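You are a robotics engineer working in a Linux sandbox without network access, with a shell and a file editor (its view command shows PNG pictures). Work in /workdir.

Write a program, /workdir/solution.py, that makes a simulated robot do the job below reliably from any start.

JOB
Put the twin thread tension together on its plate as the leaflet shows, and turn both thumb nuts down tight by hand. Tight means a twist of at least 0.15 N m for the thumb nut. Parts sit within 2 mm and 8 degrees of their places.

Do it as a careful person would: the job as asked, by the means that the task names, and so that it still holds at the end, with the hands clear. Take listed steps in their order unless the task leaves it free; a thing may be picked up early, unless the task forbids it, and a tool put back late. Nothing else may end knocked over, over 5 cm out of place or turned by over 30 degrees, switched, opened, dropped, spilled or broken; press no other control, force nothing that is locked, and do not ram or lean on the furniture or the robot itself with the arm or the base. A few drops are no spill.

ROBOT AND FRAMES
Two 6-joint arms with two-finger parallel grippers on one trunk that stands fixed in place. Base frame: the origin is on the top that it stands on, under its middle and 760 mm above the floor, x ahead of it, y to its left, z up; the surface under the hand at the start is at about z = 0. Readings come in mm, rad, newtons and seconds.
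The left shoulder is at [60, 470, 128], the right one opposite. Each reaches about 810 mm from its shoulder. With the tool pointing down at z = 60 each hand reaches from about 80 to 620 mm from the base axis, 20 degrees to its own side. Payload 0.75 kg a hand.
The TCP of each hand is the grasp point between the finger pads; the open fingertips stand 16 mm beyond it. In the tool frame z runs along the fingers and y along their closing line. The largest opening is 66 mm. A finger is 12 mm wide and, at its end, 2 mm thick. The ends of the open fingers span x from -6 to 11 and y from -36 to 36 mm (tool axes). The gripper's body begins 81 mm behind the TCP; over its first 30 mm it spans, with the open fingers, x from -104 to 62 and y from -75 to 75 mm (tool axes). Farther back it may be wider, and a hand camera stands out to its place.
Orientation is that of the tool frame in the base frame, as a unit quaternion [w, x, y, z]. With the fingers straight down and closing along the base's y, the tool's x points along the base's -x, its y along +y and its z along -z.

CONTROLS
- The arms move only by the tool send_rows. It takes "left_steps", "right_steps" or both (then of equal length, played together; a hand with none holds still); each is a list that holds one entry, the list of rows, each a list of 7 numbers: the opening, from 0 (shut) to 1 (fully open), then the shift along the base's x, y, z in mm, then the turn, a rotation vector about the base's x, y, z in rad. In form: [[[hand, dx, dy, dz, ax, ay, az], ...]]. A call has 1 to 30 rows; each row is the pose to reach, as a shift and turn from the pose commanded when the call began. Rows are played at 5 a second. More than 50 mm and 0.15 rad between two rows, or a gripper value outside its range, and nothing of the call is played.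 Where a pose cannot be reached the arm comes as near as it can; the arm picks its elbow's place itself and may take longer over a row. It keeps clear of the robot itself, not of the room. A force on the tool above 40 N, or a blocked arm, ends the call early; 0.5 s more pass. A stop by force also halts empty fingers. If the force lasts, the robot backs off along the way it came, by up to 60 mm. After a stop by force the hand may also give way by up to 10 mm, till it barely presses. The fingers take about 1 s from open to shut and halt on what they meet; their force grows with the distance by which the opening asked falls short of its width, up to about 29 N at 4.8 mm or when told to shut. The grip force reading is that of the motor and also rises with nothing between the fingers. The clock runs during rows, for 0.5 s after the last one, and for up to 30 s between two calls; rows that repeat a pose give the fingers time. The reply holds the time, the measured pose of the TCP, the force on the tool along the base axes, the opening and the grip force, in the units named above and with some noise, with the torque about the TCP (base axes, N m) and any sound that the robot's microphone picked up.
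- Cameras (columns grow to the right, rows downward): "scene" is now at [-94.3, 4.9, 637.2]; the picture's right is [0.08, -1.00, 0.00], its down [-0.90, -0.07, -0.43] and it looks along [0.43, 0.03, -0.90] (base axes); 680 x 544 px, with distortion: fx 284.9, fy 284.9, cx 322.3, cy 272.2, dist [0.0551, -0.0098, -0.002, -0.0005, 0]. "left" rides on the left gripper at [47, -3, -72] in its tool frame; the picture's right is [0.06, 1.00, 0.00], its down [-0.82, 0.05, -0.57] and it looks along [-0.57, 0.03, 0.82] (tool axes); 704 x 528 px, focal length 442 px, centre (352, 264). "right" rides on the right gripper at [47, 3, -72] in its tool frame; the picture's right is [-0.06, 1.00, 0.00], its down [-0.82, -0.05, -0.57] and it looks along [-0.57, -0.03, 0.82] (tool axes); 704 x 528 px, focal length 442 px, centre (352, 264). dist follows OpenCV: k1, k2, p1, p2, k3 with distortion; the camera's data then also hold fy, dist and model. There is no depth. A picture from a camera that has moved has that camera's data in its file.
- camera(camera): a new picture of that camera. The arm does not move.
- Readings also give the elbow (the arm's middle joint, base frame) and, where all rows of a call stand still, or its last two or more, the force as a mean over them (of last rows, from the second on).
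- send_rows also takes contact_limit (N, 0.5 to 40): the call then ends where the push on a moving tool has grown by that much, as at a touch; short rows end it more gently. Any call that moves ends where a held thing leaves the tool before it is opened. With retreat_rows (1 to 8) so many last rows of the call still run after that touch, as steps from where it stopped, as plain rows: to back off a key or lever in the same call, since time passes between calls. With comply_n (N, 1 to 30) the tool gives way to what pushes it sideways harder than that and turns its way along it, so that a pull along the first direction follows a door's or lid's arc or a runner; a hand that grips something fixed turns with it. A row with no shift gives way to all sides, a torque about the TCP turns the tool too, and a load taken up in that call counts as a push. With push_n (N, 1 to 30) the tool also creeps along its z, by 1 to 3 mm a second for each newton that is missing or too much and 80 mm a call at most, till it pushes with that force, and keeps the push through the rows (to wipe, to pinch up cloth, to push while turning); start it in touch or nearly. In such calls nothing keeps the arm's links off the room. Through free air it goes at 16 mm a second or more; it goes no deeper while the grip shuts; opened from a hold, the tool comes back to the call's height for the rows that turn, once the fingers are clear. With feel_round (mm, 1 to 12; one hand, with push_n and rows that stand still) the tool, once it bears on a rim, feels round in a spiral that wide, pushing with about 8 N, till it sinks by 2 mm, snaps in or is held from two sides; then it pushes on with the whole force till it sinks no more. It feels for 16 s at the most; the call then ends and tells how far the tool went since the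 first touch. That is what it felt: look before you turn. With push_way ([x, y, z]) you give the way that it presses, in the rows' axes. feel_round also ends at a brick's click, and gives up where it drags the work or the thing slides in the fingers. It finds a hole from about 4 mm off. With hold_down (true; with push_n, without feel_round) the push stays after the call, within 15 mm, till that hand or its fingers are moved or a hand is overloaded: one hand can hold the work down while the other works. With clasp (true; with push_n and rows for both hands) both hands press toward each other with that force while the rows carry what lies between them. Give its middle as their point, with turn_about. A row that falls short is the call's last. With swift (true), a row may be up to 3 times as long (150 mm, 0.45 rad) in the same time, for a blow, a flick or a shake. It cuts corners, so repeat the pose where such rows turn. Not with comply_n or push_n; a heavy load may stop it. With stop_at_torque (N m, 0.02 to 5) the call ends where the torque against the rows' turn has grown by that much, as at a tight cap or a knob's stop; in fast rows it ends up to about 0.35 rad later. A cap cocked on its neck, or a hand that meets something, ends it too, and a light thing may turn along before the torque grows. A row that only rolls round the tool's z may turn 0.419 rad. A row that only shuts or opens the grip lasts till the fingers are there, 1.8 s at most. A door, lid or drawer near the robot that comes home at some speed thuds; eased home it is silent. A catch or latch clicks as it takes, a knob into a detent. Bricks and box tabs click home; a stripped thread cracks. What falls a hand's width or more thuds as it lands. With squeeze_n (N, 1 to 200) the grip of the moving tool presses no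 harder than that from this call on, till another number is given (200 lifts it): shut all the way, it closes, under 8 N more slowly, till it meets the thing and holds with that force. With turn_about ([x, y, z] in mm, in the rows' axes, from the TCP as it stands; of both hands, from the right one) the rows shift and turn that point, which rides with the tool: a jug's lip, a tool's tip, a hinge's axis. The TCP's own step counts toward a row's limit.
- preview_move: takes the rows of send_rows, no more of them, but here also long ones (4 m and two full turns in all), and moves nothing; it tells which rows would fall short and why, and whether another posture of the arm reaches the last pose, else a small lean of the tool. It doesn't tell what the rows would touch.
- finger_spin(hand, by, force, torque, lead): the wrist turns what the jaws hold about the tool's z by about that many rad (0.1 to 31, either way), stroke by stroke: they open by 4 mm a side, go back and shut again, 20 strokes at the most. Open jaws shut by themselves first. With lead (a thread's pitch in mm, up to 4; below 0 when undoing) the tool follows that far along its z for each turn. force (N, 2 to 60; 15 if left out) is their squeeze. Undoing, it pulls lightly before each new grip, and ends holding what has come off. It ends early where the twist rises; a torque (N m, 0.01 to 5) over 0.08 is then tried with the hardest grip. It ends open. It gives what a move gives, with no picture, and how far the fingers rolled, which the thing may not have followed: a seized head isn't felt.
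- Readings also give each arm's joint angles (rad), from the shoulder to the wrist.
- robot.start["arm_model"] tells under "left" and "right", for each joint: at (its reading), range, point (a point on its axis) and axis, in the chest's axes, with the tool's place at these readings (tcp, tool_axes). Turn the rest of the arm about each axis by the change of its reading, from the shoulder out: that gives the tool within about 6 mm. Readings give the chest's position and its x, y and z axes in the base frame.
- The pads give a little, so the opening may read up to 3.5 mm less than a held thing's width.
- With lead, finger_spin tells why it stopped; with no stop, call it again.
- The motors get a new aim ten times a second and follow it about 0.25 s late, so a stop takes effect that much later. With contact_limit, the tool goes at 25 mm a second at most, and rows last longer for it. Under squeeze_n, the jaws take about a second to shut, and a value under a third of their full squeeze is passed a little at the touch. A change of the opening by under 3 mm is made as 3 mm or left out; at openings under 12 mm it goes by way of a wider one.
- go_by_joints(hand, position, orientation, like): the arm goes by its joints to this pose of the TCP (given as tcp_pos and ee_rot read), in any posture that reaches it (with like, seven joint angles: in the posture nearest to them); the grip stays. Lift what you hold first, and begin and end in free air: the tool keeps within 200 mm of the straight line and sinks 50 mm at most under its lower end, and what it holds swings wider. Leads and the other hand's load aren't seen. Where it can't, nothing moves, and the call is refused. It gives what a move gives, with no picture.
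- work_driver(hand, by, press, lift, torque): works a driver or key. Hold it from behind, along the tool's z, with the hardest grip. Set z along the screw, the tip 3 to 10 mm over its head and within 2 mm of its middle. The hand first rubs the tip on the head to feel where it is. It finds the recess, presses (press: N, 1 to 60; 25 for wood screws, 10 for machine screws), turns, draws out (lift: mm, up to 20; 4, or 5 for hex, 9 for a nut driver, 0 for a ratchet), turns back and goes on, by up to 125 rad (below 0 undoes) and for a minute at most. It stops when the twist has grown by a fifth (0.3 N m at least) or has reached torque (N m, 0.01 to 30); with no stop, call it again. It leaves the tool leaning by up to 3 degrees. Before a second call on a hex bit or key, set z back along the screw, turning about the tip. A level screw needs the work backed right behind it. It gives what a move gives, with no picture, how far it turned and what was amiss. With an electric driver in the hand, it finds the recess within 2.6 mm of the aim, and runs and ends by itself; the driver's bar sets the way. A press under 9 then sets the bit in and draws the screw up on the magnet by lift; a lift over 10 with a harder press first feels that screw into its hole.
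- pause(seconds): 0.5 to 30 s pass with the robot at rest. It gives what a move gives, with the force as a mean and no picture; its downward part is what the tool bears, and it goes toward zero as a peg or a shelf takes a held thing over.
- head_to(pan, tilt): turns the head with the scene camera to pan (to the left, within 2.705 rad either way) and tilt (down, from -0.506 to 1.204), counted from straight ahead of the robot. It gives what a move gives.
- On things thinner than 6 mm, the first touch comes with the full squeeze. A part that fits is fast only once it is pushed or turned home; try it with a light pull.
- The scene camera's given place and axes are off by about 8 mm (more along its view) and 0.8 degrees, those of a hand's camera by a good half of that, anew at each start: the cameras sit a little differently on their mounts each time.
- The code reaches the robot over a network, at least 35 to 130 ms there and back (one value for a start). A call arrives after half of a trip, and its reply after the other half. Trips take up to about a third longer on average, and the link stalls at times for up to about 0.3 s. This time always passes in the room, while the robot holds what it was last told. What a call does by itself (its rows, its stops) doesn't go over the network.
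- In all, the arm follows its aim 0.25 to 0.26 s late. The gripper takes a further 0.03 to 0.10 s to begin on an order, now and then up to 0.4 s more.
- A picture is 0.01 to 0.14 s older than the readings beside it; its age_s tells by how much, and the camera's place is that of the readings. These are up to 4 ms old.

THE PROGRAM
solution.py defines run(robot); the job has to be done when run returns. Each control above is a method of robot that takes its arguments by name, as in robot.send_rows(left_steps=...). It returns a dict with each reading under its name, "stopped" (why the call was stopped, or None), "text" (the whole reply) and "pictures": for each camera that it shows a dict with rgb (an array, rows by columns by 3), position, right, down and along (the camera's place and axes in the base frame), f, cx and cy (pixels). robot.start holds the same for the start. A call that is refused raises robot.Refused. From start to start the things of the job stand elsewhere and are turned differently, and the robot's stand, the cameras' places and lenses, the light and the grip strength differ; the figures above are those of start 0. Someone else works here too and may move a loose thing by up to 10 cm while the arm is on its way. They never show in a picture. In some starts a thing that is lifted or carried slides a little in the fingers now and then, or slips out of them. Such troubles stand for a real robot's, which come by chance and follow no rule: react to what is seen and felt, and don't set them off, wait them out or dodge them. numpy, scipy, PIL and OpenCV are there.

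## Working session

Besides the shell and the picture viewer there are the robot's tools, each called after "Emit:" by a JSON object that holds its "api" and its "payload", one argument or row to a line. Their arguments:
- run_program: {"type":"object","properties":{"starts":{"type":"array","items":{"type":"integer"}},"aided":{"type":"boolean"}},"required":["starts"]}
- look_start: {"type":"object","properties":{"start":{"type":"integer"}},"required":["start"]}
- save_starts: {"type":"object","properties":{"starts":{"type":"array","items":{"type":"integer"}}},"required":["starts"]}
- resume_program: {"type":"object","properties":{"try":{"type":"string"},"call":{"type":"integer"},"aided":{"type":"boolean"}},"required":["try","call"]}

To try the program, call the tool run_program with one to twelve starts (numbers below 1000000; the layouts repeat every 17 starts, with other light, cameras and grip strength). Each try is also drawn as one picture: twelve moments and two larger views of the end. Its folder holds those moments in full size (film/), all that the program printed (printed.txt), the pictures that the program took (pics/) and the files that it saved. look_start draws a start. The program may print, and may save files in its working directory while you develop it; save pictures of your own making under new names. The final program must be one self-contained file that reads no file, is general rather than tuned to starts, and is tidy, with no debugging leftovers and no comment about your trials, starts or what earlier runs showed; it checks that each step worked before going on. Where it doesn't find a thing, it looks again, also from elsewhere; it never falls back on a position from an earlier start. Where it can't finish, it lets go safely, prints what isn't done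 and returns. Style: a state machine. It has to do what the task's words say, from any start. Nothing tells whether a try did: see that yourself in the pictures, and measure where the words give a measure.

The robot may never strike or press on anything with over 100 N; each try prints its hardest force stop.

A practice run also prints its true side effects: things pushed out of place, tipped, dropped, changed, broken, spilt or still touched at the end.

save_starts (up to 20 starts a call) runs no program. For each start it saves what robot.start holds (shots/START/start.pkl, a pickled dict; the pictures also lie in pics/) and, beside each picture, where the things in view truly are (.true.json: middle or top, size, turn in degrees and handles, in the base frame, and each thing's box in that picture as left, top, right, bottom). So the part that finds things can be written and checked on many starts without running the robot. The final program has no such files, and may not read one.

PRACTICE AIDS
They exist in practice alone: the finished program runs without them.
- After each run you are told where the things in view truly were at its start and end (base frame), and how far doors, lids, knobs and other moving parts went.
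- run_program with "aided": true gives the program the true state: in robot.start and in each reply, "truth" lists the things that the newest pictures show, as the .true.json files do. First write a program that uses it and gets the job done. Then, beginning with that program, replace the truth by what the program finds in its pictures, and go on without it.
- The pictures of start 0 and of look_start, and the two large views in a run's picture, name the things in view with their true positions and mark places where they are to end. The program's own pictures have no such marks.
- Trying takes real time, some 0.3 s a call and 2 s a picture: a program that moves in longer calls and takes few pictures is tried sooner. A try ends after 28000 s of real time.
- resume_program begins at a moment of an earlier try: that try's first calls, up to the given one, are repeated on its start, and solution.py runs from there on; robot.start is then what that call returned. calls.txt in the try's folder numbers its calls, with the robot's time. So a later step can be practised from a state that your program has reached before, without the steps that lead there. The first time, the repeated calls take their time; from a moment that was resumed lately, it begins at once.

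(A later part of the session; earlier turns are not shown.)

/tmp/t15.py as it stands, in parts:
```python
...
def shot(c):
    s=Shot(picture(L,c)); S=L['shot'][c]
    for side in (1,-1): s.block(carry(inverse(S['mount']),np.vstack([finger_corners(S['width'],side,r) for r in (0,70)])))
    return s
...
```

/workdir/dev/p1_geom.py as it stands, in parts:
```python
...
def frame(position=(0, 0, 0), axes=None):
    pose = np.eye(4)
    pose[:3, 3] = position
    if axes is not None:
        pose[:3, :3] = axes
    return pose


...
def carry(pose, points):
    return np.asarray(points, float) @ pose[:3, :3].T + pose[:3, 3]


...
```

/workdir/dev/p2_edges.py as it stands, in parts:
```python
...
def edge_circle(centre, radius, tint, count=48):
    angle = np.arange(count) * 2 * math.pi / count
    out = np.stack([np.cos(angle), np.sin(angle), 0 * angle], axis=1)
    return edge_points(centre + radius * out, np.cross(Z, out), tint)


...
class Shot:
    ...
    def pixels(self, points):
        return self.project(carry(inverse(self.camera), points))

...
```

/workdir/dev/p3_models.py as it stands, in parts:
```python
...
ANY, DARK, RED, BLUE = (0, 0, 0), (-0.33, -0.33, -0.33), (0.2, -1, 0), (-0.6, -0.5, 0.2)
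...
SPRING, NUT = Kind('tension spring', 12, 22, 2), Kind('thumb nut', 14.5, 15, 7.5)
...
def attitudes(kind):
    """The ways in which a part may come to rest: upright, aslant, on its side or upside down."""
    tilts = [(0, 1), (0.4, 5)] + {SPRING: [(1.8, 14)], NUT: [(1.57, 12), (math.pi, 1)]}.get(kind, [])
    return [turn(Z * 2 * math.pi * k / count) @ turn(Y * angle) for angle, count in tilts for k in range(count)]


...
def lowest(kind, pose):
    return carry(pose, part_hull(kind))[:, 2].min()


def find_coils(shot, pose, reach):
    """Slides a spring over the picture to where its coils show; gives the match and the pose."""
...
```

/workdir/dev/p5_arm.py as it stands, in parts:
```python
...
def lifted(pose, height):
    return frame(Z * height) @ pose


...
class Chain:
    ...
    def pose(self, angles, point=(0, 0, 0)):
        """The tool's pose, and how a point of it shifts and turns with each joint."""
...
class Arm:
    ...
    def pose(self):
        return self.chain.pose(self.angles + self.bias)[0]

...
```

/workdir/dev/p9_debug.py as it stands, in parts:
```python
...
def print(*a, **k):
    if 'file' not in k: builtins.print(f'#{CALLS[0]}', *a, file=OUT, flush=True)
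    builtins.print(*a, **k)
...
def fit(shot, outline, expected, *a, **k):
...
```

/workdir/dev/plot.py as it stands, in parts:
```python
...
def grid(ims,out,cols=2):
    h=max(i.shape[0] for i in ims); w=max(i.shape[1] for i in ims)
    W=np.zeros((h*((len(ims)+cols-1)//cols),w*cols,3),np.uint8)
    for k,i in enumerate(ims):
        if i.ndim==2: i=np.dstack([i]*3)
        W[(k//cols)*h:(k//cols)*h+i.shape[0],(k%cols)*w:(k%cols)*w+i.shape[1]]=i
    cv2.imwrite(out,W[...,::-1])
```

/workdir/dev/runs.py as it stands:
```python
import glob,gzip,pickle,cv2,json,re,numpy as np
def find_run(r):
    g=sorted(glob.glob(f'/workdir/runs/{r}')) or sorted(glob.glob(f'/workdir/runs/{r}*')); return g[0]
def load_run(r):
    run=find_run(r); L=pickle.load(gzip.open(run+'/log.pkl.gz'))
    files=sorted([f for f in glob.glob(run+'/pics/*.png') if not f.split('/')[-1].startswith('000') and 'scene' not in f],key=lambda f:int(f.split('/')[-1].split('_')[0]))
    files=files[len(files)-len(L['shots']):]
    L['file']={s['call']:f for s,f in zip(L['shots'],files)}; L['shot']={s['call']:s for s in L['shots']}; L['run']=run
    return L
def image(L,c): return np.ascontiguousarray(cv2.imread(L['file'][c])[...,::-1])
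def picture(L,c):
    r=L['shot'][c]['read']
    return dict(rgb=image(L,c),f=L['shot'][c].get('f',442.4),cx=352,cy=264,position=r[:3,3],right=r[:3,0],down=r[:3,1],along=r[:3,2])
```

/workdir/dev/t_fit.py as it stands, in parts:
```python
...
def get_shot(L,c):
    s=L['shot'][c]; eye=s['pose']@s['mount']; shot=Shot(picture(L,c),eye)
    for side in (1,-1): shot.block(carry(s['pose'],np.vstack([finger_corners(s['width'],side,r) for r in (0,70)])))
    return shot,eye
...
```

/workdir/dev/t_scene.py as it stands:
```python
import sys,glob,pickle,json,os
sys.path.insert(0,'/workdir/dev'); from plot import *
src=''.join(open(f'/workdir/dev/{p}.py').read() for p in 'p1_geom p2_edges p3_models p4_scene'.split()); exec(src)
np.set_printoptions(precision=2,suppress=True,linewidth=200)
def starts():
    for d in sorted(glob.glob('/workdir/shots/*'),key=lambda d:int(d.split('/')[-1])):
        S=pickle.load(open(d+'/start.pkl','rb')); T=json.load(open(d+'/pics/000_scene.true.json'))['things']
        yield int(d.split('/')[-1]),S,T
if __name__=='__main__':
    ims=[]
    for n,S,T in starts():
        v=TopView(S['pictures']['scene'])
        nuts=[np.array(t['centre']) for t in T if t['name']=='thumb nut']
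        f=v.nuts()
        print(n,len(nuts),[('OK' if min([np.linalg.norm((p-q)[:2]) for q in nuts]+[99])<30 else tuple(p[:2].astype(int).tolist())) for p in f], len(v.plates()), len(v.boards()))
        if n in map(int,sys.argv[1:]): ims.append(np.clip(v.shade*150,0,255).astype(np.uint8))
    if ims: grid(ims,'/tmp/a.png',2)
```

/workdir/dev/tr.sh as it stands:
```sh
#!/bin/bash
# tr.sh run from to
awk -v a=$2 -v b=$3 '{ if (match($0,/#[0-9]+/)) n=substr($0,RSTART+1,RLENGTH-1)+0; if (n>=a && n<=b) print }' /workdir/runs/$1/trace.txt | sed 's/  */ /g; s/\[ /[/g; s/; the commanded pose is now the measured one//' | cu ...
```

```bash
cd /workdir; cat dev/t_found.py; cat dev/show.py | head -60; for s in 1 8 9; do echo "--- $s"; grep -E "REACH|RECOGNISE|TRUTH|^#" runs/022_start$s/trace.txt | sed 's/  */ /g' | cut -c1-150 | awk '/DROP/{buf=""} {buf=buf"\n"$0} /FAILED/{print buf}' | head -40; done
```

```text
"""t_found.py run:call ... : the hover picture with the recognised pose and the next picture"""
import sys; sys.path.insert(0,'/workdir/dev')
from t_fit import *
def crop(L,call,kind,pose,c,txt,size=170,out=280):
    shot,_=get_shot(L,call); u,v=shot.pixels(np.array([c],float))[0]; k=out/size
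    im=cv2.resize(cv2.getRectSubPix(image(L,call),(size,size),(float(u),float(v))),(out,out),interpolation=cv2.INTER_CUBIC)
    if pose is not None:
        for p in shot.lay(partial(part_outline,kind),pose)[1]: cv2.circle(im,tuple(np.round((p-(u,v)+size/2)*k).astype(int)),1,(0,255,0),-1)
    cv2.putText(im,txt,(2,14),0,0.5,(255,0,255),1); return im
def truth_at(L,call,kind):
    S=[s for s in L['scenes'] if s['call']<call]; first=[s['call']+2 for s in L['states'] if s['name']=='survey' and s['rest']['troubles']==0 and s['call']<call][-1]
    T=lambda s:[t for t in s['truth'] if t['name']==kind.name]
    B=T([s for s in S if s['call']==first][0]); new=[t for t in T(S[-1]) if min([np.linalg.norm(np.subtract(t['centre'],b['centre'])) for b in B]+[9])>2]
    return new[0] if new else None
if __name__=='__main__':
  ims=[]
  for r in sorted(glob.glob('/workdir/runs/'+sys.argv[1])):
    L=load_run(r.split('/')[-1]); txt=open(r+'/trace.txt').read(); seen=set()
    for f in L.get('found',[]):
        if f['pose'] is None: continue
        kind=KINDS[f['kind']]; nxt=[s['call'] for s in L['shots'] if s['call']>f['call']][:3]
        bad=[c for c in nxt if re.search(f'^#{c} .*not where',txt,re.M)]
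        t=truth_at(L,f['call'],kind)
        if not bad or t is None: continue
        key=(f['kind'],f['side'],sum(1 for x in seen if x[:2]==(f['kind'],f['side'])))
        if key[2]>=1: continue
        seen.add(key); mid=carry(f['pose'],kind.height/2*Z)
        print(r[-1],f['call'],bad[0],kind.name,t['centre'],t['tilt'],'found',mid,round(math.degrees(math.acos(f['pose'][2,2]))))
        ims+=[crop(L,f['call'],kind,f['pose'],mid,f"{r[-1]}#{f['call']}"),crop(L,bad[0],kind,f['pose'],mid,f"#{bad[0]}",300)]
  grid(ims,'/tmp/a.png',6)
import sys,gzip,pickle,glob,argparse
sys.path.insert(0,'/workdir/dev'); from plot import *; from runs import *
a=argparse.ArgumentParser(); a.add_argument('run'); a.add_argument('calls',nargs='*',type=int); a.add_argument('-c',type=int,default=2); a.add_argument('-s',type=float,default=1); a.add_argument('--crop'); a.add_argument('--raw',action='store_true'); a.add_argument('-o',default='/tmp/a.png'); a.add_argument('--all',action='store_true')
a=a.parse_args(); pass
L=load_run(a.run); ims=[]
for c in a.calls or [s['call'] for s in L['shots']]:
    im=image(L,c); s=a.s
    im=np.ascontiguousarray(cv2.resize(im,None,fx=s,fy=s,interpolation=cv2.INTER_CUBIC if s>1 else cv2.INTER_AREA))
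    for f in L['fits']:
        if f['call']!=c or a.raw or (f['share']<0.3 and not a.all): continue
        for p,k in zip(f['px'],f['state']):
            if np.abs(p).max()<3000: cv2.circle(im,tuple(np.round(((p+0.5)*s-0.5)*16).astype(int)),int(16*max(1,s*0.5)),[(0,0,255),(0,220,0),(255,0,0)][k],-1,cv2.LINE_AA,4)
    if a.crop:
        x0,y0,x1,y1=[int(int(v)*s) for v in a.crop.split(',')]; im=np.ascontiguousarray(im[y0:y1,x0:x1])
    cv2.putText(im,str(c),(4,16),0,0.6,(255,0,255),2); ims.append(im)
grid(ims,a.o,a.c)
--- 1

#368 right tension spring: DROP mode 2 at [225. -55. 121.]
#375 right tension spring: it is not on the stud
TRUTH []
 #385 REACH [ 128.34 -273.35 0. ] yaw 2.59 lean 0.00
 #387 RECOGNISE near [ 128.34 -273.35 0. ] None
 #389 REACH [220.75 -54.94 0. ] yaw 0.00 lean -0.70
 #393 REACH [207.23 -45.73 87.36] yaw 0.94 lean 0.00
 #395 RECOGNISE near [220.75 -54.94 0. ] None
#395 right tension spring: it is not to be found
TRUTH []
 #538 REACH [-53.66 28.65 0. ] yaw 0.59 lean -0.55
 #540 RECOGNISE near [-53.66 28.65 0. ] None
 #623 REACH [-61.66 -31.35 0. ] yaw 0.64 lean -0.35
 #625 RECOGNISE near [-61.66 -31.35 0. ] None
 #626 REACH [ 130.34 -273.35 0. ] yaw 2.43 lean 0.00
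 #628 RECOGNISE near [ 130.34 -273.35 0. ] None
 #629 REACH [ 228.34 -103.35 0. ] yaw 1.44 lean 0.00
 #631 RECOGNISE near [ 228.34 -103.35 0. ] None
 #632 REACH [220.75 -54.94 0. ] yaw 0.00 lean -0.70
 #635 REACH [205.6 -81.72 86.68] yaw 1.21 lean 0.00
 #637 RECOGNISE near [220.75 -54.94 0. ] None
 #638 REACH [160.75 -54.94 0. ] yaw 0.13 lean 0.00
 #640 RECOGNISE near [160.75 -54.94 0. ] None
 #641 REACH [ 220.75 -114.94 0. ] yaw 0.40 lean 0.00
 #643 RECOGNISE near [ 220.75 -114.94 0. ] None
 #652 REACH [280.75 -54.94 0. ] yaw -1.62 lean 0.00
 #654 RECOGNISE near [280.75 -54.94 0. ] None
 #655 REACH [ 160.75 -114.94 0. ] yaw 0.09 lean 0.00
 #657 RECOGNISE near [ 160.75 -114.94 0. ] None
 #658 REACH [160.75 5.06 0. ] yaw 0.16 lean 0.00
 #660 RECOGNISE near [160.75 5.06 0. ] None
 #661 REACH [ 280.75 -114.94 0. ] yaw 0.11 lean 0.00
 #663 RECOGNISE near [ 280.75 -114.94 0. ] None
 #664 REACH [280.75 5.06 0. ] yaw -1.56 lean 0.00
 #666 RECOGNISE near [280.75 5.06 0. ] None
#666 right tension spring: it is not to be found
#671 FAILED right tension spring
--- 8

#267 left tension spring: DROP mode 1 at [288. -12. 133.]
#274 left tension spring: it is not on the stud
TRUTH [([341.0, 48.0, 11.0], -152.0, 0)]
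 #284 REACH [307.41 210.17 0. ] yaw -2.61 lean 0.00
 #286 RECOGNISE near [307.41 210.17 0. ] None
 #288 REACH [347.41 52.17 0. ] yaw 0.38 lean 0.00
 #292 REACH [344.01 57.26 11.07] yaw -0.67 lean 0.00
 #294 RECOGNISE near [347.41 52.17 0. ] None
 #295 REACH [286.87 -25.71 0. ] yaw 0.06 lean -0.70
 #298 REACH [302.45 -14.44 49.57] yaw -1.41 lean 0.00
 #300 RECOGNISE near [286.87 -25.71 0. ] None
#300 left tension spring: it is not to be found
TRUTH [([341.0, 48.0, 11.0], -152.0, 0)]
 #310 REACH [307.41 210.17 0. ] yaw -2.46 lean 0.00
 #312 RECOGNISE near [307.41 210.17 0. ] None
 #313 REACH [345.41 54.17 0. ] yaw 0.23 lean 0.00
 #317 REACH [344.63 57.49 11. ] yaw -0.97 lean 0.00
 #319 RECOGNISE near [345.41 54.17 0. ] None
 #402 REACH [-66.59 28.17 0. ] yaw -0.65 lean -0.35
 #404 RECOGNISE near [-66.59 28.17 0. ] None
 #537 REACH [-66.59 -37.83 0. ] yaw -0.62 lean -0.55
 #539 RECOGNISE near [-66.59 -37.83 0. ] None
 #1154 REACH [286.87 34.29 0. ] yaw -0.79 lean -0.70
 #1157 REACH [269.36 15.54 59. ] yaw -1.14 lean 0.00
 #1159 RECOGNISE near [286.87 34.29 0. ] None
 #1160 REACH [346.87 -25.71 0. ] yaw 1.65 lean 0.00
 #1163 RECOGNISE near [346.87 -25.71 0. ] None
 #1164 REACH [226.87 -85.71 0. ] yaw -0.08 lean 0.00
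 #1166 RECOGNISE near [226.87 -85.71 0. ] None
 #1167 REACH [226.87 34.29 0. ] yaw -0.01 lean 0.00
 #1169 RECOGNISE near [226.87 34.29 0. ] None
 #1170 REACH [346.87 -85.71 0. ] yaw -1.84 lean 0.00
 #1172 RECOGNISE near [346.87 -85.71 0. ] None
 #1173 REACH [346.87 34.29 0. ] yaw -0.24 lean 0.00
 #1176 REACH [345.72 57.45 10.23] yaw -0.97 lean 0.00
 #1178 RECOGNISE near [346.87 34.29 0. ] None
#1178 left tension spring: it is not to be found
#1183 FAILED left tension spring
--- 9

#478 right thumb nut: DROP mode 2 at [225. -50. 133.]
#486 right thumb nut: it is not on the stud
TRUTH [([237.0, -168.0, 14.0], -35.0, 145)]
 #494 REACH [ 231.49 -162.56 0. ] yaw -1.79 lean 0.00
 #507 REACH [ 226.7 -160.03 16.39] yaw 1.23 lean 0.00
 #510 RECOGNISE near [ 231.49 -162.56 0. ] None
 #511 REACH [ 249.49 -344.56 0. ] yaw -0.92 lean 0.00
 #513 RECOGNISE near [ 249.49 -344.56 0. ] None
 #514 REACH [ 233.49 -162.56 0. ] yaw -1.79 lean 0.00
 #516 RECOGNISE near [ 233.49 -162.56 0. ] None
 #517 REACH [222.68 -51.92 0. ] yaw -0.00 lean -0.70
 #519 RECOGNISE near [222.68 -51.92 0. ] None
#519 right thumb nut: it is not to be found
TRUTH [([237.0, -168.0, 14.0], -35.0, 145)]
 #527 REACH [ 249.49 -344.56 0. ] yaw -0.62 lean 0.00
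 #529 RECOGNISE near [ 249.49 -344.56 0. ] None
 #530 REACH [ 231.49 -160.56 0. ] yaw 1.66 lean 0.00
 #532 RECOGNISE near [ 231.49 -160.56 0. ] None
 #673 REACH [-64.51 35.44 0. ] yaw 0.91 lean -0.55
 #675 RECOGNISE near [-64.51 35.44 0. ] None
 #758 REACH [-64.51 -24.56 0. ] yaw 0.64 lean -0.35
 #760 RECOGNISE near [-64.51 -24.56 0. ] None
 #762 REACH [ 235.49 -162.56 0. ] yaw 1.35 lean 0.00
 #764 RECOGNISE near [ 235.49 -162.56 0. ] None
 #765 REACH [222.68 -51.92 0. ] yaw -0.00 lean -0.70
 #767 RECOGNISE near [222.68 -51.92 0. ] None
 #768 REACH [162.68 -51.92 0. ] yaw 0.13 lean 0.00
 #770 RECOGNISE near [162.68 -51.92 0. ] None
 #771 REACH [ 222.68 -111.92 0. ] yaw 0.24 lean 0.00
 #773 RECOGNISE near [ 222.68 -111.92 0. ] None
 #774 REACH [222.68 8.08 0. ] yaw 0.04 lean -0.55
 #776 RECOGNISE near [222.68 8.08 0. ] None
 #777 REACH [282.68 -51.92 0. ] yaw -1.62 lean 0.00
 #779 RECOGNISE near [282.68 -51.92 0. ] None
 #780 REACH [ 162.68 -111.92 0. ] yaw 0.09 lean 0.00
 #782 RECOGNISE near [ 162.68 -111.92 0. ] None
 #783 REACH [162.68 8.08 0. ] yaw 0.16 lean 0.00
 #785 RECOGNISE near [162.68 8.08 0. ] None
 #786 REACH [ 282.68 -111.92 0. ] yaw 0.26 lean 0.00
```

```bash
cd /workdir; cat dev/t_fit.py | head -40; cat dev/t_coil.py; python - <<'E'
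import sys; sys.path.insert(0,'/workdir/dev')
from plot import *; from runs import *
ims=[]
for r,cs in (('022_start5',[428,431]),('022_start8',[291,294]),('022_start9',[506,510])):
    L=load_run(r); calls=[s['call'] for s in L['shots']]
    for c in cs:
        c=min(calls,key=lambda x:abs(x-c)); im=np.ascontiguousarray(image(L,c)); cv2.putText(im,f'{r} {c}',(4,16),0,0.6,(255,0,255),2); ims.append(im)
grid(ims,'/tmp/a.png',2)
E
```

```text
import sys,time; sys.path.insert(0,'/workdir/dev')
from t_scene import *
from runs import *
exec(open('/workdir/dev/p5_arm.py').read())
KINDS={k.name:k for k in LEAFLET_ORDER}
def get_shot(L,c):
    s=L['shot'][c]; eye=s['pose']@s['mount']; shot=Shot(picture(L,c),eye)
    for side in (1,-1): shot.block(carry(s['pose'],np.vstack([finger_corners(s['width'],side,r) for r in (0,70)])))
    return shot,eye
def pix(shot,p): return shot.project(carry(inverse(shot.camera),np.atleast_2d(p)))
if __name__=='__main__':
  t0=time.time(); n=0; sh=[]
  for run in sys.argv[1:]:
    L=load_run(run); prev=None
    for f in L['fits']:
        st=f['tag'].split()[-1]; first=st=='take' and prev!='take'; prev=st
        shot=None
        if first:
            kind=KINDS[' '.join(f['tag'].split()[1:-1])]; shot,eye=get_shot(L,f['call'])
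            fit=shot.fit(partial(part_outline,kind),eye@f['expected'],(5,4,0.005),np.zeros(3),30)
        elif st=='seek_on_board' and f['name']=='board_outline' and n%3==0:
            shot,eye=get_shot(L,f['call']); fit=shot.fit(board_outline,eye@f['expected'],(15,12,0.06),150*Z,130)
        if shot is None: continue
        n+=1; d=np.linalg.norm((fit.pose-eye@f['T'])[:3,3]); sh.append(fit.share)
        if d>1 or fit.share<0.75: print(run,f['call'],f['tag'],'old %.2f new %.2f d %.1f'%(f['share'],fit.share,d))
  print(n,(time.time()-t0)/n,np.percentile(sh,[0,5,50]))
import sys; sys.path.insert(0,'/workdir/dev')
from t_fit import *
def find_coils(shot, guess, reach=80):
    hull = carry(guess, part_hull(SPRING))
    nearer_end = min(np.split(hull, 2), key=lambda ring: np.linalg.norm(ring.mean(axis=0) - shot.camera[:3, 3]))
    coils = shot.region(hull) & ~shot.region(nearer_end)
    around = shot.region(hull, 10) & ~coils
    if coils.sum()<50: return 0,guess
    ends = pix(shot, carry(guess, [(0,0,0),(0,0,22)])); way = unit(ends[1]-ends[0]); middle=ends.mean(0)
    g = cv2.GaussianBlur(shot.rgb[...,1]*shot.gain,(0,0),0.8)
    gx,gy = cv2.Sobel(g,-1,1,0)/8, cv2.Sobel(g,-1,0,1)/8
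    d = way[0]*gx+way[1]*gy
    k=np.ones((7,7))
    layer = np.minimum(cv2.dilate(d,k), cv2.dilate(-d,k)); 
    c = way[1]*gx-way[0]*gy
    layer = np.clip((layer-0.5*np.minimum(cv2.dilate(c,k), cv2.dilate(-c,k)))/10,0,1).astype(np.float32)*~shot.blocked
    kernel = (coils/coils.sum()-around/around.sum()).astype(np.float32)
    v,u=np.nonzero(kernel); kernel=kernel[v.min():v.max()+1,u.min():u.max()+1]
    win=np.pad(layer,reach)[v.min():v.max()+1+2*reach,u.min():u.max()+1+2*reach]
    score=cv2.matchTemplate(win,kernel,cv2.TM_CCORR); _,best,_,at=cv2.minMaxLoc(score)
    shift=turn_onto(shot.ray(middle),shot.ray(middle+at-reach))
    shot.layer=layer
    return best, swing(shift,shot.camera[:3,3])@guess
if __name__=='__main__':
  ims=[]
  for r in sorted(glob.glob('/workdir/runs/019_*')):
    L=load_run(r.split('/')[-1])
    for d in L.get('drops',[]):
        kind=KINDS[d['kind']]
        shot,eye=get_shot(L,d['call']); c=np.array(d['truth']['centre']); t0=time.time()
        u,v=pix(shot,c)[0].astype(int); mid=11*Z; fits=[]
        level=SLAB_TOP+2 if c[2]>40 else 2
        for k,axes in enumerate([np.eye(3)]+[turn(Z*k*math.pi/8)@turn(Y*1.76) for k in range(16)]):
            e=frame((*(c[:2]+(8,-8)),0),axes)@frame(-mid); e=lifted(e,level-lowest(SPRING,e))
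            s,p=find_coils(shot,e); fits.append((s,k,p,getattr(shot,'layer',None)))
        fits.sort(key=lambda f:-f[0]); s,k,P,layer=fits[0]
        if kind is not SPRING: print('neg %.2f'%s,end=' '); continue
        print('\n',r[-1],d['call'],d['truth'].get('yaw'),d['truth'].get('tilt'),'err',carry(P,mid)-c,[(k,round(s,2)) for s,k,*_ in fits[:6]],round(time.time()-t0,1))
        f=shot.fit(partial(part_outline,SPRING),P,(1,2,0.08),mid); print(f.share,f.score)
        for src,pose in ((image(L,d['call']),P),(image(L,d['call']),f.pose),(np.repeat((layer*255).astype(np.uint8)[...,None],3,2),P)):
            im=cv2.resize(cv2.getRectSubPix(src,(140,140),(float(u),float(v))),None,fx=2,fy=2,interpolation=cv2.INTER_CUBIC)
            for p in shot.lay(partial(part_outline,kind),pose)[1]: cv2.circle(im,tuple(np.round(((p-(u,v)+70)*2-0.5)).astype(int)),1,(0,255,0),-1)
            ims.append(im)
  grid(ims[0::3]+ims[1::3]+ims[2::3],'/tmp/a.png',len(ims)//3)
```

View /tmp/a.png

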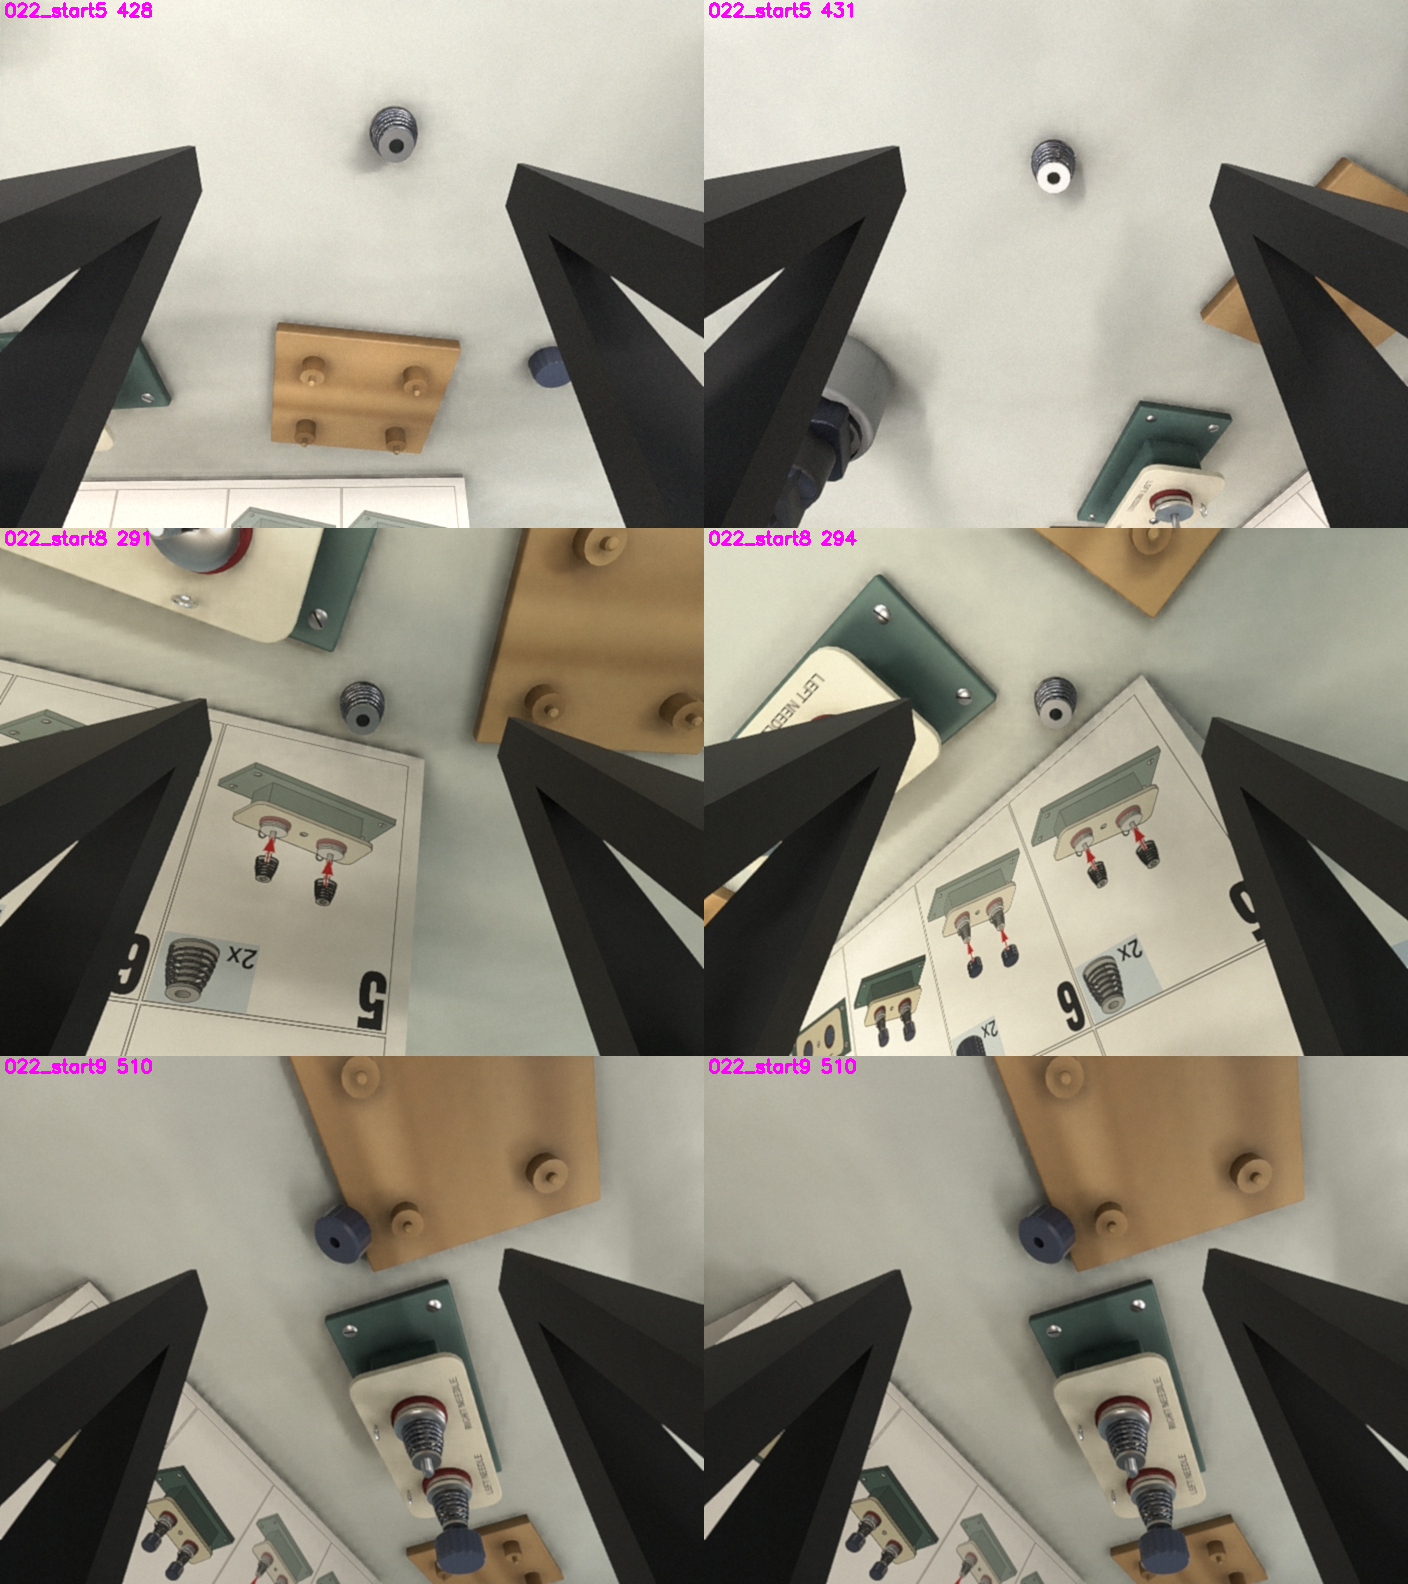

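```bash
cd /workdir; cat > dev/t_rec.py <<'E'
import sys; sys.path.insert(0,'/workdir/dev')
from t_fit import *
np.set_printoptions(precision=2,suppress=True,linewidth=200)
def trial(run,call,kind,c,top=4):
    L=load_run(run); shot,eye=get_shot(L,call); mid=kind.height/2*Z; out=[]
    for k,axes in enumerate(attitudes(kind)):
        g=frame((*c[:2],0),axes)@frame(-mid); g=lifted(g,c[2]-lowest(kind,g))
        m,p=find_coils(shot,g,80) if kind is SPRING else (1,g)
        f=shot.fit(partial(part_outline,kind),p,(1,2,0.08),mid) if kind is SPRING else shot.fit(partial(part_outline,kind),p,(15,2,0.08),mid,80)
        out.append((f.score*f.share*m*m,k,m,f.share,f.score,carry(f.pose,mid),math.degrees(math.acos(f.pose[2,2]))))
    print(run,call)
    for o in [out[0]]+sorted(out,key=lambda o:-o[0])[:top]: print('   merit %.1f att %d match %.2f share %.2f score %.0f'%o[:5],o[5],round(o[6]))
if __name__=='__main__':
    for run,calls,c in (('022_start5',(428,431),(120,204,3)),('022_start8',(291,294),(344,57,3))):
        for call in calls: trial(run,call,SPRING,c)
E
python dev/t_rec.py
```

```text
022_start5 428
   merit 12.3 att 0 match 0.46 share 0.89 score 66 [118.25 204.3   12.93] 3
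   merit 12.3 att 0 match 0.46 share 0.89 score 66 [118.25 204.3   12.93] 3
   merit 3.2 att 5 match 0.34 share 0.65 score 42 [117.75 201.32  16.75] 15
   merit 2.6 att 2 match 0.34 share 0.55 score 40 [116.79 206.55  16.34] 14
   merit 2.4 att 13 match 0.31 share 0.60 score 41 [115.39 202.22  14.3 ] 101
022_start5 431
   merit 6.6 att 0 match 0.30 share 0.94 score 76 [121.7  203.89  12.31] 1
   merit 6.6 att 0 match 0.30 share 0.94 score 76 [121.7  203.89  12.31] 1
   merit 2.3 att 11 match 0.31 share 0.65 score 39 [120.6  210.1   11.53] 105
   merit 2.0 att 14 match 0.26 share 0.63 score 48 [122.77 207.15  12.57] 100
   merit 1.8 att 13 match 0.27 share 0.63 score 41 [121.27 207.13  10.65] 102
022_start8 291
   merit 13.4 att 0 match 0.45 share 0.93 score 73 [343.35  56.92  12.76] 3
   merit 13.4 att 0 match 0.45 share 0.93 score 73 [343.35  56.92  12.76] 3
   merit 4.4 att 5 match 0.38 share 0.68 score 45 [342.14  53.73  16.48] 16
   merit 3.6 att 14 match 0.41 share 0.65 score 32 [339.01  53.41  13.48] 102
   merit 2.7 att 2 match 0.36 share 0.57 score 37 [340.44  58.24  17.01] 13
022_start8 294
   merit 7.4 att 0 match 0.33 share 0.96 score 71 [348.4   57.98  13.29] 1
   merit 7.4 att 0 match 0.33 share 0.96 score 71 [348.4   57.98  13.29] 1
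   merit 3.4 att 1 match 0.30 share 0.81 score 47 [346.59  58.33  17.13] 4
   merit 2.0 att 13 match 0.33 share 0.52 score 34 [344.46  61.09  13.49] 105
   merit 1.9 att 5 match 0.31 share 0.54 score 37 [346.61  56.77  18.52] 16
```

```bash
cd /workdir; n=$(grep -m1 "passed its limit" runs/022_start0/trace.txt | sed 's/^ *#\([0-9]*\).*/\1/'); echo $n; dev/tr.sh 022_start0 $((n-32)) $((n+3)) 230 | sed 's/daim.*lead/lead/'; grep TRUTH runs/022_start0/trace.txt
```

```text
400
 #368 l move n=3 lead [5 18 16 -3 -15 5] at [93.3 189.1 15.4] F [5.8 -7.2 26.8] w 39.4 err [1.85 -5.63 7.72]
 #369 l move n=3 lead [5 18 16 -3 -15 13] at [93.4 189.1 15.4] F [5.4 -7.7 25.5] w 39.7 err [1.95 -5.63 7.73]
 #370 l move n=3 lead [6 19 15 -5 -15 14] at [93.3 189.2 15.4] F [4.4 -4.6 22.7] w 39.7 err [1.83 -5.52 7.72]
 #371 l move n=3 lead [7 18 15 -6 -15 14] at [93.4 189.2 15.4] F [6.2 -5.2 23.5] w 39.7 err [1.93 -5.52 7.72]
 #372 l move n=3 lead [7 18 15 -6 -15 14] at [93.4 189.2 15.4] F [4.4 -4.2 24.8] w 39.7 err [1.93 -5.52 7.72]
 #373 l move n=3 lead [7 18 15 -6 -15 14] at [93.4 189.2 15.4] F [4. -3.6 25.6] w 39.7 err [1.93 -5.52 7.72]
 #374 l move n=3 lead [7 18 15 -6 -15 14] at [93.4 189.2 15.4] F [3.7 -3.9 26.2] w 39.7 err [1.93 -5.52 7.72]
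 #375 l move n=3 lead [7 18 15 -6 -15 14] at [93.4 189.2 15.4] F [6.1 -5.3 24.6] w 39.7 err [1.93 -5.52 7.72]
 #376 l move n=3 lead [7 18 15 -6 -15 14] at [93.4 189.2 15.4] F [5.1 -3.8 24.9] w 39.7 err [1.93 -5.52 7.72]
 #377 l move n=3 lead [6 19 15 -6 -15 14] at [93.3 189.2 15.4] F [5.7 -4.3 27. ] w 39.7 err [1.83 -5.52 7.72]
 #378 l move n=3 lead [6 19 15 -6 -15 14] at [93.3 189.2 15.4] F [6.2 -3.9 25.1] w 39.7 err [1.83 -5.52 7.72]
 #379 l move n=3 lead [7 18 15 -6 -15 14] at [93.4 189.2 15.4] F [5.8 -5. 24.1] w 39.7 err [1.93 -5.52 7.72]
 #380 l move n=3 lead [7 21 13 -6 -11 12] at [93.3 189.2 15.4] F [5.5 -4.8 24.2] w 39.7 err [1.81 -5.51 7.7 ]
 #381 l move n=3 lead [6 20 14 -5 -13 11] at [93.3 189.2 15.4] F [5.3 -4.9 24.7] w 39.7 err [1.83 -5.52 7.71]
 #382 l move n=3 lead [6 21 13 -6 -11 14] at [93.3 189.2 15.4] F [5.4 -6.1 25.4] w 39.7 err [1.82 -5.52 7.7 ]
 #383 fit outline 0.70/59 at [83.79 202.93 -2.21] moved [0.12 -1.12 -0.13] tilt [39.02 -41.61] 95
 #384 l move n=3 lead [9 26 18 -4 -22 13] at [93.2 189.1 15.3] F [9.6 -8.1 36.2] w 39.4 err [2.86 -6.12 10.91]
 #385 l move n=3 lead [9 29 15 -5 -18 15] at [93.1 189.1 15.2] F [8.5 -10.7 36.8] w 39.4 err [2.83 -6.11 10.89]
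 #386 l move n=3 lead [9 29 15 -5 -18 15] at [93.1 189.1 15.2] F [8.2 -9. 35.8] w 39.4 err [2.83 -6.11 10.89]
 #387 l move n=3 lead [8 30 14 -4 -17 15] at [93.1 189.1 15.2] F [8.5 -8.6 37.2] w 39.4 err [2.84 -6.11 10.88]
 #388 l move n=3 lead [9 29 15 -5 -18 16] at [93.1 189.1 15.2] F [8.4 -5.9 35.1] w 39.4 err [2.83 -6.11 10.89]
 #389 l move n=3 lead [10 30 14 -7 -17 16] at [93.1 189.1 15.2] F [7.3 -3.5 33.6] w 39.4 err [2.82 -6.1 10.88]
 #390 l move n=3 lead [10 30 14 -6 -17 18] at [93.2 189.2 15.2] F [7.2 -4.2 33. ] w 39.4 err [2.92 -6. 10.88]
 #391 l move n=3 lead [10 30 14 -6 -16 18] at [93.1 189.2 15.2] F [6.6 -1.9 32.7] w 39.4 err [2.82 -6.01 10.88]
 #392 l move n=3 lead [10 30 14 -6 -16 18] at [93.2 189.2 15.1] F [7.4 -4.7 32.6] w 39.4 err [2.92 -6. 10.78]
 #393 l move n=3 lead [10 30 14 -6 -17 18] at [93.2 189.2 15.2] F [7.2 -7.7 34.3] w 39.4 err [2.92 -6. 10.88]
 #394 l move n=3 lead [10 31 13 -5 -15 15] at [93.2 189.2 15.2] F [5.6 -4.5 31. ] w 39.4 err [2.92 -6.01 10.87]
 #395 l move n=3 lead [10 31 13 -5 -15 15] at [93.2 189.2 15.2] F [5. -1. 29.3] w 39.4 err [2.92 -6.01 10.87]
 #396 l move n=3 lead [10 31 13 -5 -15 15] at [93.2 189.2 15.2] F [5.8 -1.5 30.5] w 39.4 err [2.92 -6.01 10.87]
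 #397 l move n=3 lead [10 30 14 -6 -17 16] at [93.2 189.2 15.2] F [4.8 0.3 28.6] w 39.4 err [2.91 -6. 10.88]
 #398 l move n=3 lead [10 30 14 -6 -17 16] at [93.2 189.2 15.2] F [6.6 -3.1 30.1] w 39.7 err [2.91 -6. 10.88]
 #399 l move n=3 lead [10 30 13 -6 -16 16] at [93.2 189.3 15.2] F [5.1 -0.8 31.7] w 39.7 err [2.91 -5.9 10.88]
 #400 !! stopped in row 1 (left hand): the force on the tool passed its limit at 40 N (the readings are from after the stop)
 #400 l set_f n=1 lead [0 0 0 0 0 0] at [91.2 187.9 15.4] F [1.1 -3.3 0.5] w 32.7 err 
#400 left tension spring: the left arm was stopped: stopped in row 1 (left hand): the force on the tool passed its limit at 40 N (the readings are from after the stop)
== #400 left tension spring retreat t=707.9
 #401 l ease n=1 lead [0 -14 -6 0 0 -1] at [91.3 187.7 15.4] F [1.9 -1.5 0.1] w 20.5 err 
 #402 l set_f n=1 lead [-2 -13 -5 1 0 -2] at [91.1 187.2 15.6] F [1.1 -2.1 -2.8] w 42.7 err 
 #403 l move n=11 lead [-4 -27 -1 6 8 -7] at [92. 183.2 134.3] F [0.7 0.4 -8.2] w 42.7 err [0.9 -4.03 2.27]
TRUTH [([211.0, 149.0, 2.0], -9.0, 180)]
TRUTH []
TRUTH [([246.0, -101.0, 21.0], -82.0, 39)]
TRUTH [([301.0, 103.0, 10.0], 18.0, 104)]
TRUTH [([94.0, 193.0, 10.0], 47.0, 104)]
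TRUTH [([92.0, 189.0, 10.0], 47.0, 104)]
TRUTH [([76.0, 244.0, 11.0], 11.0, 0)]
TRUTH [([45.0, -339.0, 11.0], -65.0, 0)]
TRUTH [([144.0, 59.0, 8.0], -35.0, 180)]
```

```bash
cd /workdir; python - <<'E'
import sys,glob; sys.path.insert(0,'/workdir/dev')
from runs import *
import numpy as np, collections
C=collections.Counter()
for r in sorted(glob.glob('/workdir/runs/020_*')):
    L=load_run(r.split('/')[-1]); prev=None; run=0
    for m in L['moves']:
        if prev is not None and m['who'] in('nudge','move') and m['call']==prev['call']+1 and m['arm']==prev['arm'] and np.linalg.norm(m['tcp']-prev['tcp'])<0.3: run+=1
        else:
            if run: C[(run,prev['tag'].split()[-1])]+=1
            run=0
        prev=m
print(sorted(C.items()))
E
```

```text
[((1, 'take'), 5), ((4, 'take'), 1), ((8, 'take'), 1)]
```

```bash
cd /workdir; python - <<'E'
import sys,glob; sys.path.insert(0,'/workdir/dev')
from runs import *
import numpy as np, collections
for r in sorted(glob.glob('/workdir/runs/020_*')):
    L=load_run(r.split('/')[-1]); prev=None; run=0
    for m in L['moves']:
        if prev is not None and m['who'] in('nudge','move') and m['call']==prev['call']+1 and m['arm']==prev['arm'] and np.linalg.norm(m['tcp']-prev['tcp'])<0.3: run+=1
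        else:
            if run>2: print(r,prev['call'],run,prev['tag'])
            run=0
        prev=m
E
```

```text
/workdir/runs/020_start37 306 8 left thumb nut take
/workdir/runs/020_start37 311 4 left thumb nut take
```

```bash
cd /workdir; dev/tr.sh 020_start37 280 316 200
```

```text
 #280 r ease n=1 daim [2 -17 -15 3 8 -3] dq [0 1 0 2 0 1] lead [0 -26 -11 -2 1 -1] at [240.1 42. 75.3] F [-2.9 -9.6 -3.6] w 22.6 err 
 #281 r set_f n=1 daim [0 0 0 0 0 0] dq [0 1 -2 -1 2 0] lead [0 -27 -9 -1 -2 -1] at [240.2 41.8 75.2] F [3.4 7.5 1.7] w 37.6 err 
== #281 right tension spring check t=440.9
 #282 r move n=6 daim [0 21 -196 0 194 -5] dq [0 -8 -173 2 175 -10] lead [1 1 -32 -3 18 3] at [240. 42.2 131.2] F [-6. -18.2 -4.9] w 37.6 err [-0.14 0.38 -0.82]
 #283 r move n=2 daim [39 -109 163 18 -113 45] dq [36 -58 125 9 -84 46] lead [4 -50 6 5 -11 3] at [217.9 42.7 125. ] F [6.1 20.3 3. ] w 65.6 err [0.91 -0.21 0.19]
 #284 fit plate_outline 0.93/223 at [236.17 76.66 -4.04] moved [-0.04 0.08 0.18] tilt [-0.03 0.94] 1
 #284 fit outline 0.83/75 at [237.21 40.91 54.2 ] moved [0.34 -0.69 0.85] tilt [0.11 0.63] 1
SEATED right tension spring [0.33 -0.72 -0.16] 0.01 0.83
== #284 right tension spring advance t=444.1
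== #284 left thumb nut park t=395.7
 #285 r move n=20 daim [-722 -1226 1309 0 -43 -724] dq [-707 -1265 1318 5 -58 -710] lead [-11 -11 -3 1 5 -12] at [217.6 -369.1 200. ] F [4.5 4.9 2.2] w 65.6 err [-2.37 0.9 -0.01]
== #285 left thumb nut survey t=395.7
 #287 scene
== #287 left thumb nut find_boards t=395.7
== #287 left thumb nut search t=395.7
 #288 REACH [308.34 87.4 0. ] yaw -1.00 lean 0.00
 #289 l move n=15 daim [442 785 -612 -6 -175 -559] dq [437 773 -599 -6 -172 -561] lead [2 0 -18 0 4 -5] at [283.7 125.7 145.1] F [-5.7 9.7 -3.2] w 65.7 err [-0.19 0.56 0.12]
 #290 fit outline 1.00/87 at [304.66 89.93 -1.42] moved [-8.1 1.57 -4.42] tilt [-1.07 1.34] 2
 #290 fit outline 0.67/31 at [306.89 100.72 20.09] moved [-11.18 7.06 2.59] tilt [-34.35 -41.76] 109
 #290 fit outline 0.79/62 at [303.53 91.9 12.62] moved [-9.23 3.54 -5.38] tilt [4.45 -7.6 ] 171
 #290 RECOGNISE near [308.34 87.4 0. ] (array([304.66, 89.93, -1.42]), array([0., 0., 1.]))
== #290 left thumb nut take t=455.8
 #291 REACH [304.66 89.93 6.08] yaw -1.60 lean 0.00
 #292 l move n=12 daim [8 223 -31 6 -186 -596] dq [9 228 -50 7 -181 -596] lead [0 -5 0 0 -1 -4] at [303.4 85. 60. ] F [0.4 -1.8 4.5] w 44.7 err [-1.15 -1.52 -1.08]
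 #293 fit outline 0.84/57 at [305.31 89.48 -1.46] moved [0.65 -0.45 -0.04] tilt [0.02 -0.03] 0
 #294 l move n=6 daim [-7 57 45 -6 -102 -1] dq [-5 54 47 -3 -101 -3] lead [-1 -3 -2 -3 -2 -2] at [305.8 86.6 22.6] F [0.2 -2.4 4.7] w 44.7 err [0.54 0.48 -0.46]
 #295 fit outline 0.80/59 at [305.29 89.09 -2.15] moved [-0.02 -0.39 -0.69] tilt [0.05 -0.11] 0
 #296 l nudge n=2 daim [0 9 0 0 0 0] dq [-4 5 1 1 -2 0] lead [2 2 -3 -4 1 -2] at [306.8 87.8 20. ] F [1.1 0.7 5.6] w 44.4 err 
 #297 l nudge n=2 daim [6 0 0 0 -9 0] dq [1 1 4 -6 -12 0] lead [7 1 -7 2 3 -3] at [307.7 87.3 18.6] F [2.9 -0.2 5.2] w 44.4 err 
 #298 l nudge n=2 daim [7 0 0 0 2 0] dq [2 1 -1 -4 1 -1] lead [11 0 -6 6 4 -2] at [307.5 87. 18.5] F [0.6 4.9 4.1] w 43.9 err 
 #299 l nudge n=2 daim [6 0 0 0 2 0] dq [1 0 -1 -2 1 -2] lead [16 0 -5 9 5 0] at [307.4 86.9 18.5] F [0.4 10.6 3.5] w 43.7 err 
 #300 l nudge n=2 daim [3 0 0 0 1 0] dq [1 0 -1 -2 1 1] lead [18 -1 -5 11 5 0] at [307.3 86.8 18.5] F [4.2 3.1 7. ] w 43.7 err 
 #301 l nudge n=2 daim [1 0 0 0 1 0] dq [0 0 0 0 0 0] lead [19 -1 -5 11 7 0] at [307.2 86.8 18.5] F [7.2 0.9 8.1] w 43.5 err 
 #302 l nudge n=2 daim [0 0 0 0 1 0] dq [1 2 -4 -1 6 1] lead [18 -3 -1 12 2 -2] at [307.1 86.9 18.4] F [0.8 9.9 4.1] w 43.5 err 
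 #303 l nudge n=2 daim [1 0 0 0 2 0] dq [0 0 0 0 0 -1] lead [19 -3 -1 12 4 0] at [307.1 86.9 18.3] F [7.2 3. 7.4] w 43.5 err 
 #304 l nudge n=2 daim [0 0 0 0 1 0] dq [0 0 0 0 0 0] lead [19 -3 -1 12 5 0] at [307.1 86.8 18.3] F [6.7 1.4 6.5] w 43.5 err 
 #305 l nudge n=2 daim [0 0 0 0 1 0] dq [0 0 0 0 0 -1] lead [19 -3 -1 12 6 1] at [307.1 86.8 18.3] F [7.1 1.5 6.5] w 43.3 err 
 #306 l nudge n=2 daim [0 0 0 0 1 0] dq [0 0 0 0 0 0] lead [19 -3 -1 12 6 1] at [307.1 86.8 18.4] F [7.4 1.6 5.7] w 43.3 err 
 #307 l nudge n=2 daim [0 0 0 0 1 0] dq [1 1 -1 0 0 1] lead [18 -4 0 12 6 1] at [307. 86.4 18.2] F [9.8 -4.7 8.4] w 43.2 err 
 #308 l nudge n=2 daim [0 0 0 0 2 0] dq [0 0 0 0 0 0] lead [18 -4 0 12 8 1] at [307. 86.4 18.3] F [8.8 -0.6 6.7] w 43.1 err 
 #309 l nudge n=2 daim [0 0 0 0 2 0] dq [0 0 0 0 0 0] lead [18 -4 0 12 10 1] at [307. 86.4 18.3] F [6.5 1.2 2.9] w 43.1 err 
 #310 l nudge n=2 daim [0 0 0 0 2 0] dq [0 0 0 0 0 0] lead [18 -4 0 12 12 0] at [306.9 86.4 18.3] F [9.3 -0.8 4.1] w 43.0 err 
 #311 l nudge n=2 daim [0 0 0 0 2 0] dq [0 0 0 0 0 -3] lead [18 -4 0 12 14 3] at [306.8 86.4 18.2] F [7.4 1. 0.8] w 42.8 err 
 #312 l set_f n=1 daim [0 0 0 0 0 0] dq [13 1 0 12 12 0] lead [5 -5 0 0 2 3] at [298.7 84. 17.9] F [2.7 -0.8 6.9] w 27.3 err 
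 #313 fit outline 0.91/51 at [298.87 88.96 -2.01] moved [-6.42 -0.13 0.14] tilt [0.19 -0.5 ] 1
 #314 l move n=6 daim [-2 -66 -40 1 56 -1] dq [0 -28 -30 0 56 -1] lead [3 -43 -11 1 2 2] at [299.6 82.6 38.7] F [-1.1 -0.6 -7.7] w 27.3 err [0.88 -1.38 0.81]
== #314 left thumb nut bring t=492.3
 #315 l move n=25 daim [95 -289 121 4 182 1720] dq [94 -297 112 8 187 1718] lead [4 -34 -2 -3 -3 4] at [234.4 114.8 135.3] F [5.7 -10.6 0.9] w 27.3 err [-0.79 -0.19 0.06]
 #316 fit outline 0.84/52 at [229.15 115.01 115.81] moved [-0.37 -0.01 0.41] tilt [0.74 -0.84] 1
 #316 fit plate_outline 0.88/103 at [228.89 81.94 -1.7 ] moved [-0.24 0.76 -0.05] tilt [0.25 -0.91] 1
 #316 OFFSET [-1.5 -1.11 28.57] tilt [0.49 0.09] grip [5.07 0.02 19.53] [-0.15 -0.25]
== #316 left thumb nut thread t=498.1
```

```bash
cd /workdir; python - <<'E'
import sys; sys.path.insert(0,'/workdir/dev')
from t_fit import *
ims=[]
for run,calls in (('022_start5',[531,561,650]),('022_start3',[755])):
  L=load_run(run)
  for c in calls:
    c=min(L['shot'],key=lambda x:abs(x-c)); shot,eye=get_shot(L,c); im=np.ascontiguousarray(image(L,c))
    for r,z,x,col in ((55,0,0,(255,0,0)),(55,60,0,(0,255,0)),(35,100,-25,(0,255,255)),(35,160,-40,(255,255,0))):
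        for p in shot.pixels(edge_circle(np.array([x,0,z]),r,ANY,80)[:,:3]):
            if np.abs(p).max()<2000: cv2.circle(im,tuple(np.round(p).astype(int)),1,col,-1)
    ims.append(im)
grid(ims,'/tmp/a.png',2)
E
```

```text
(no output)
```

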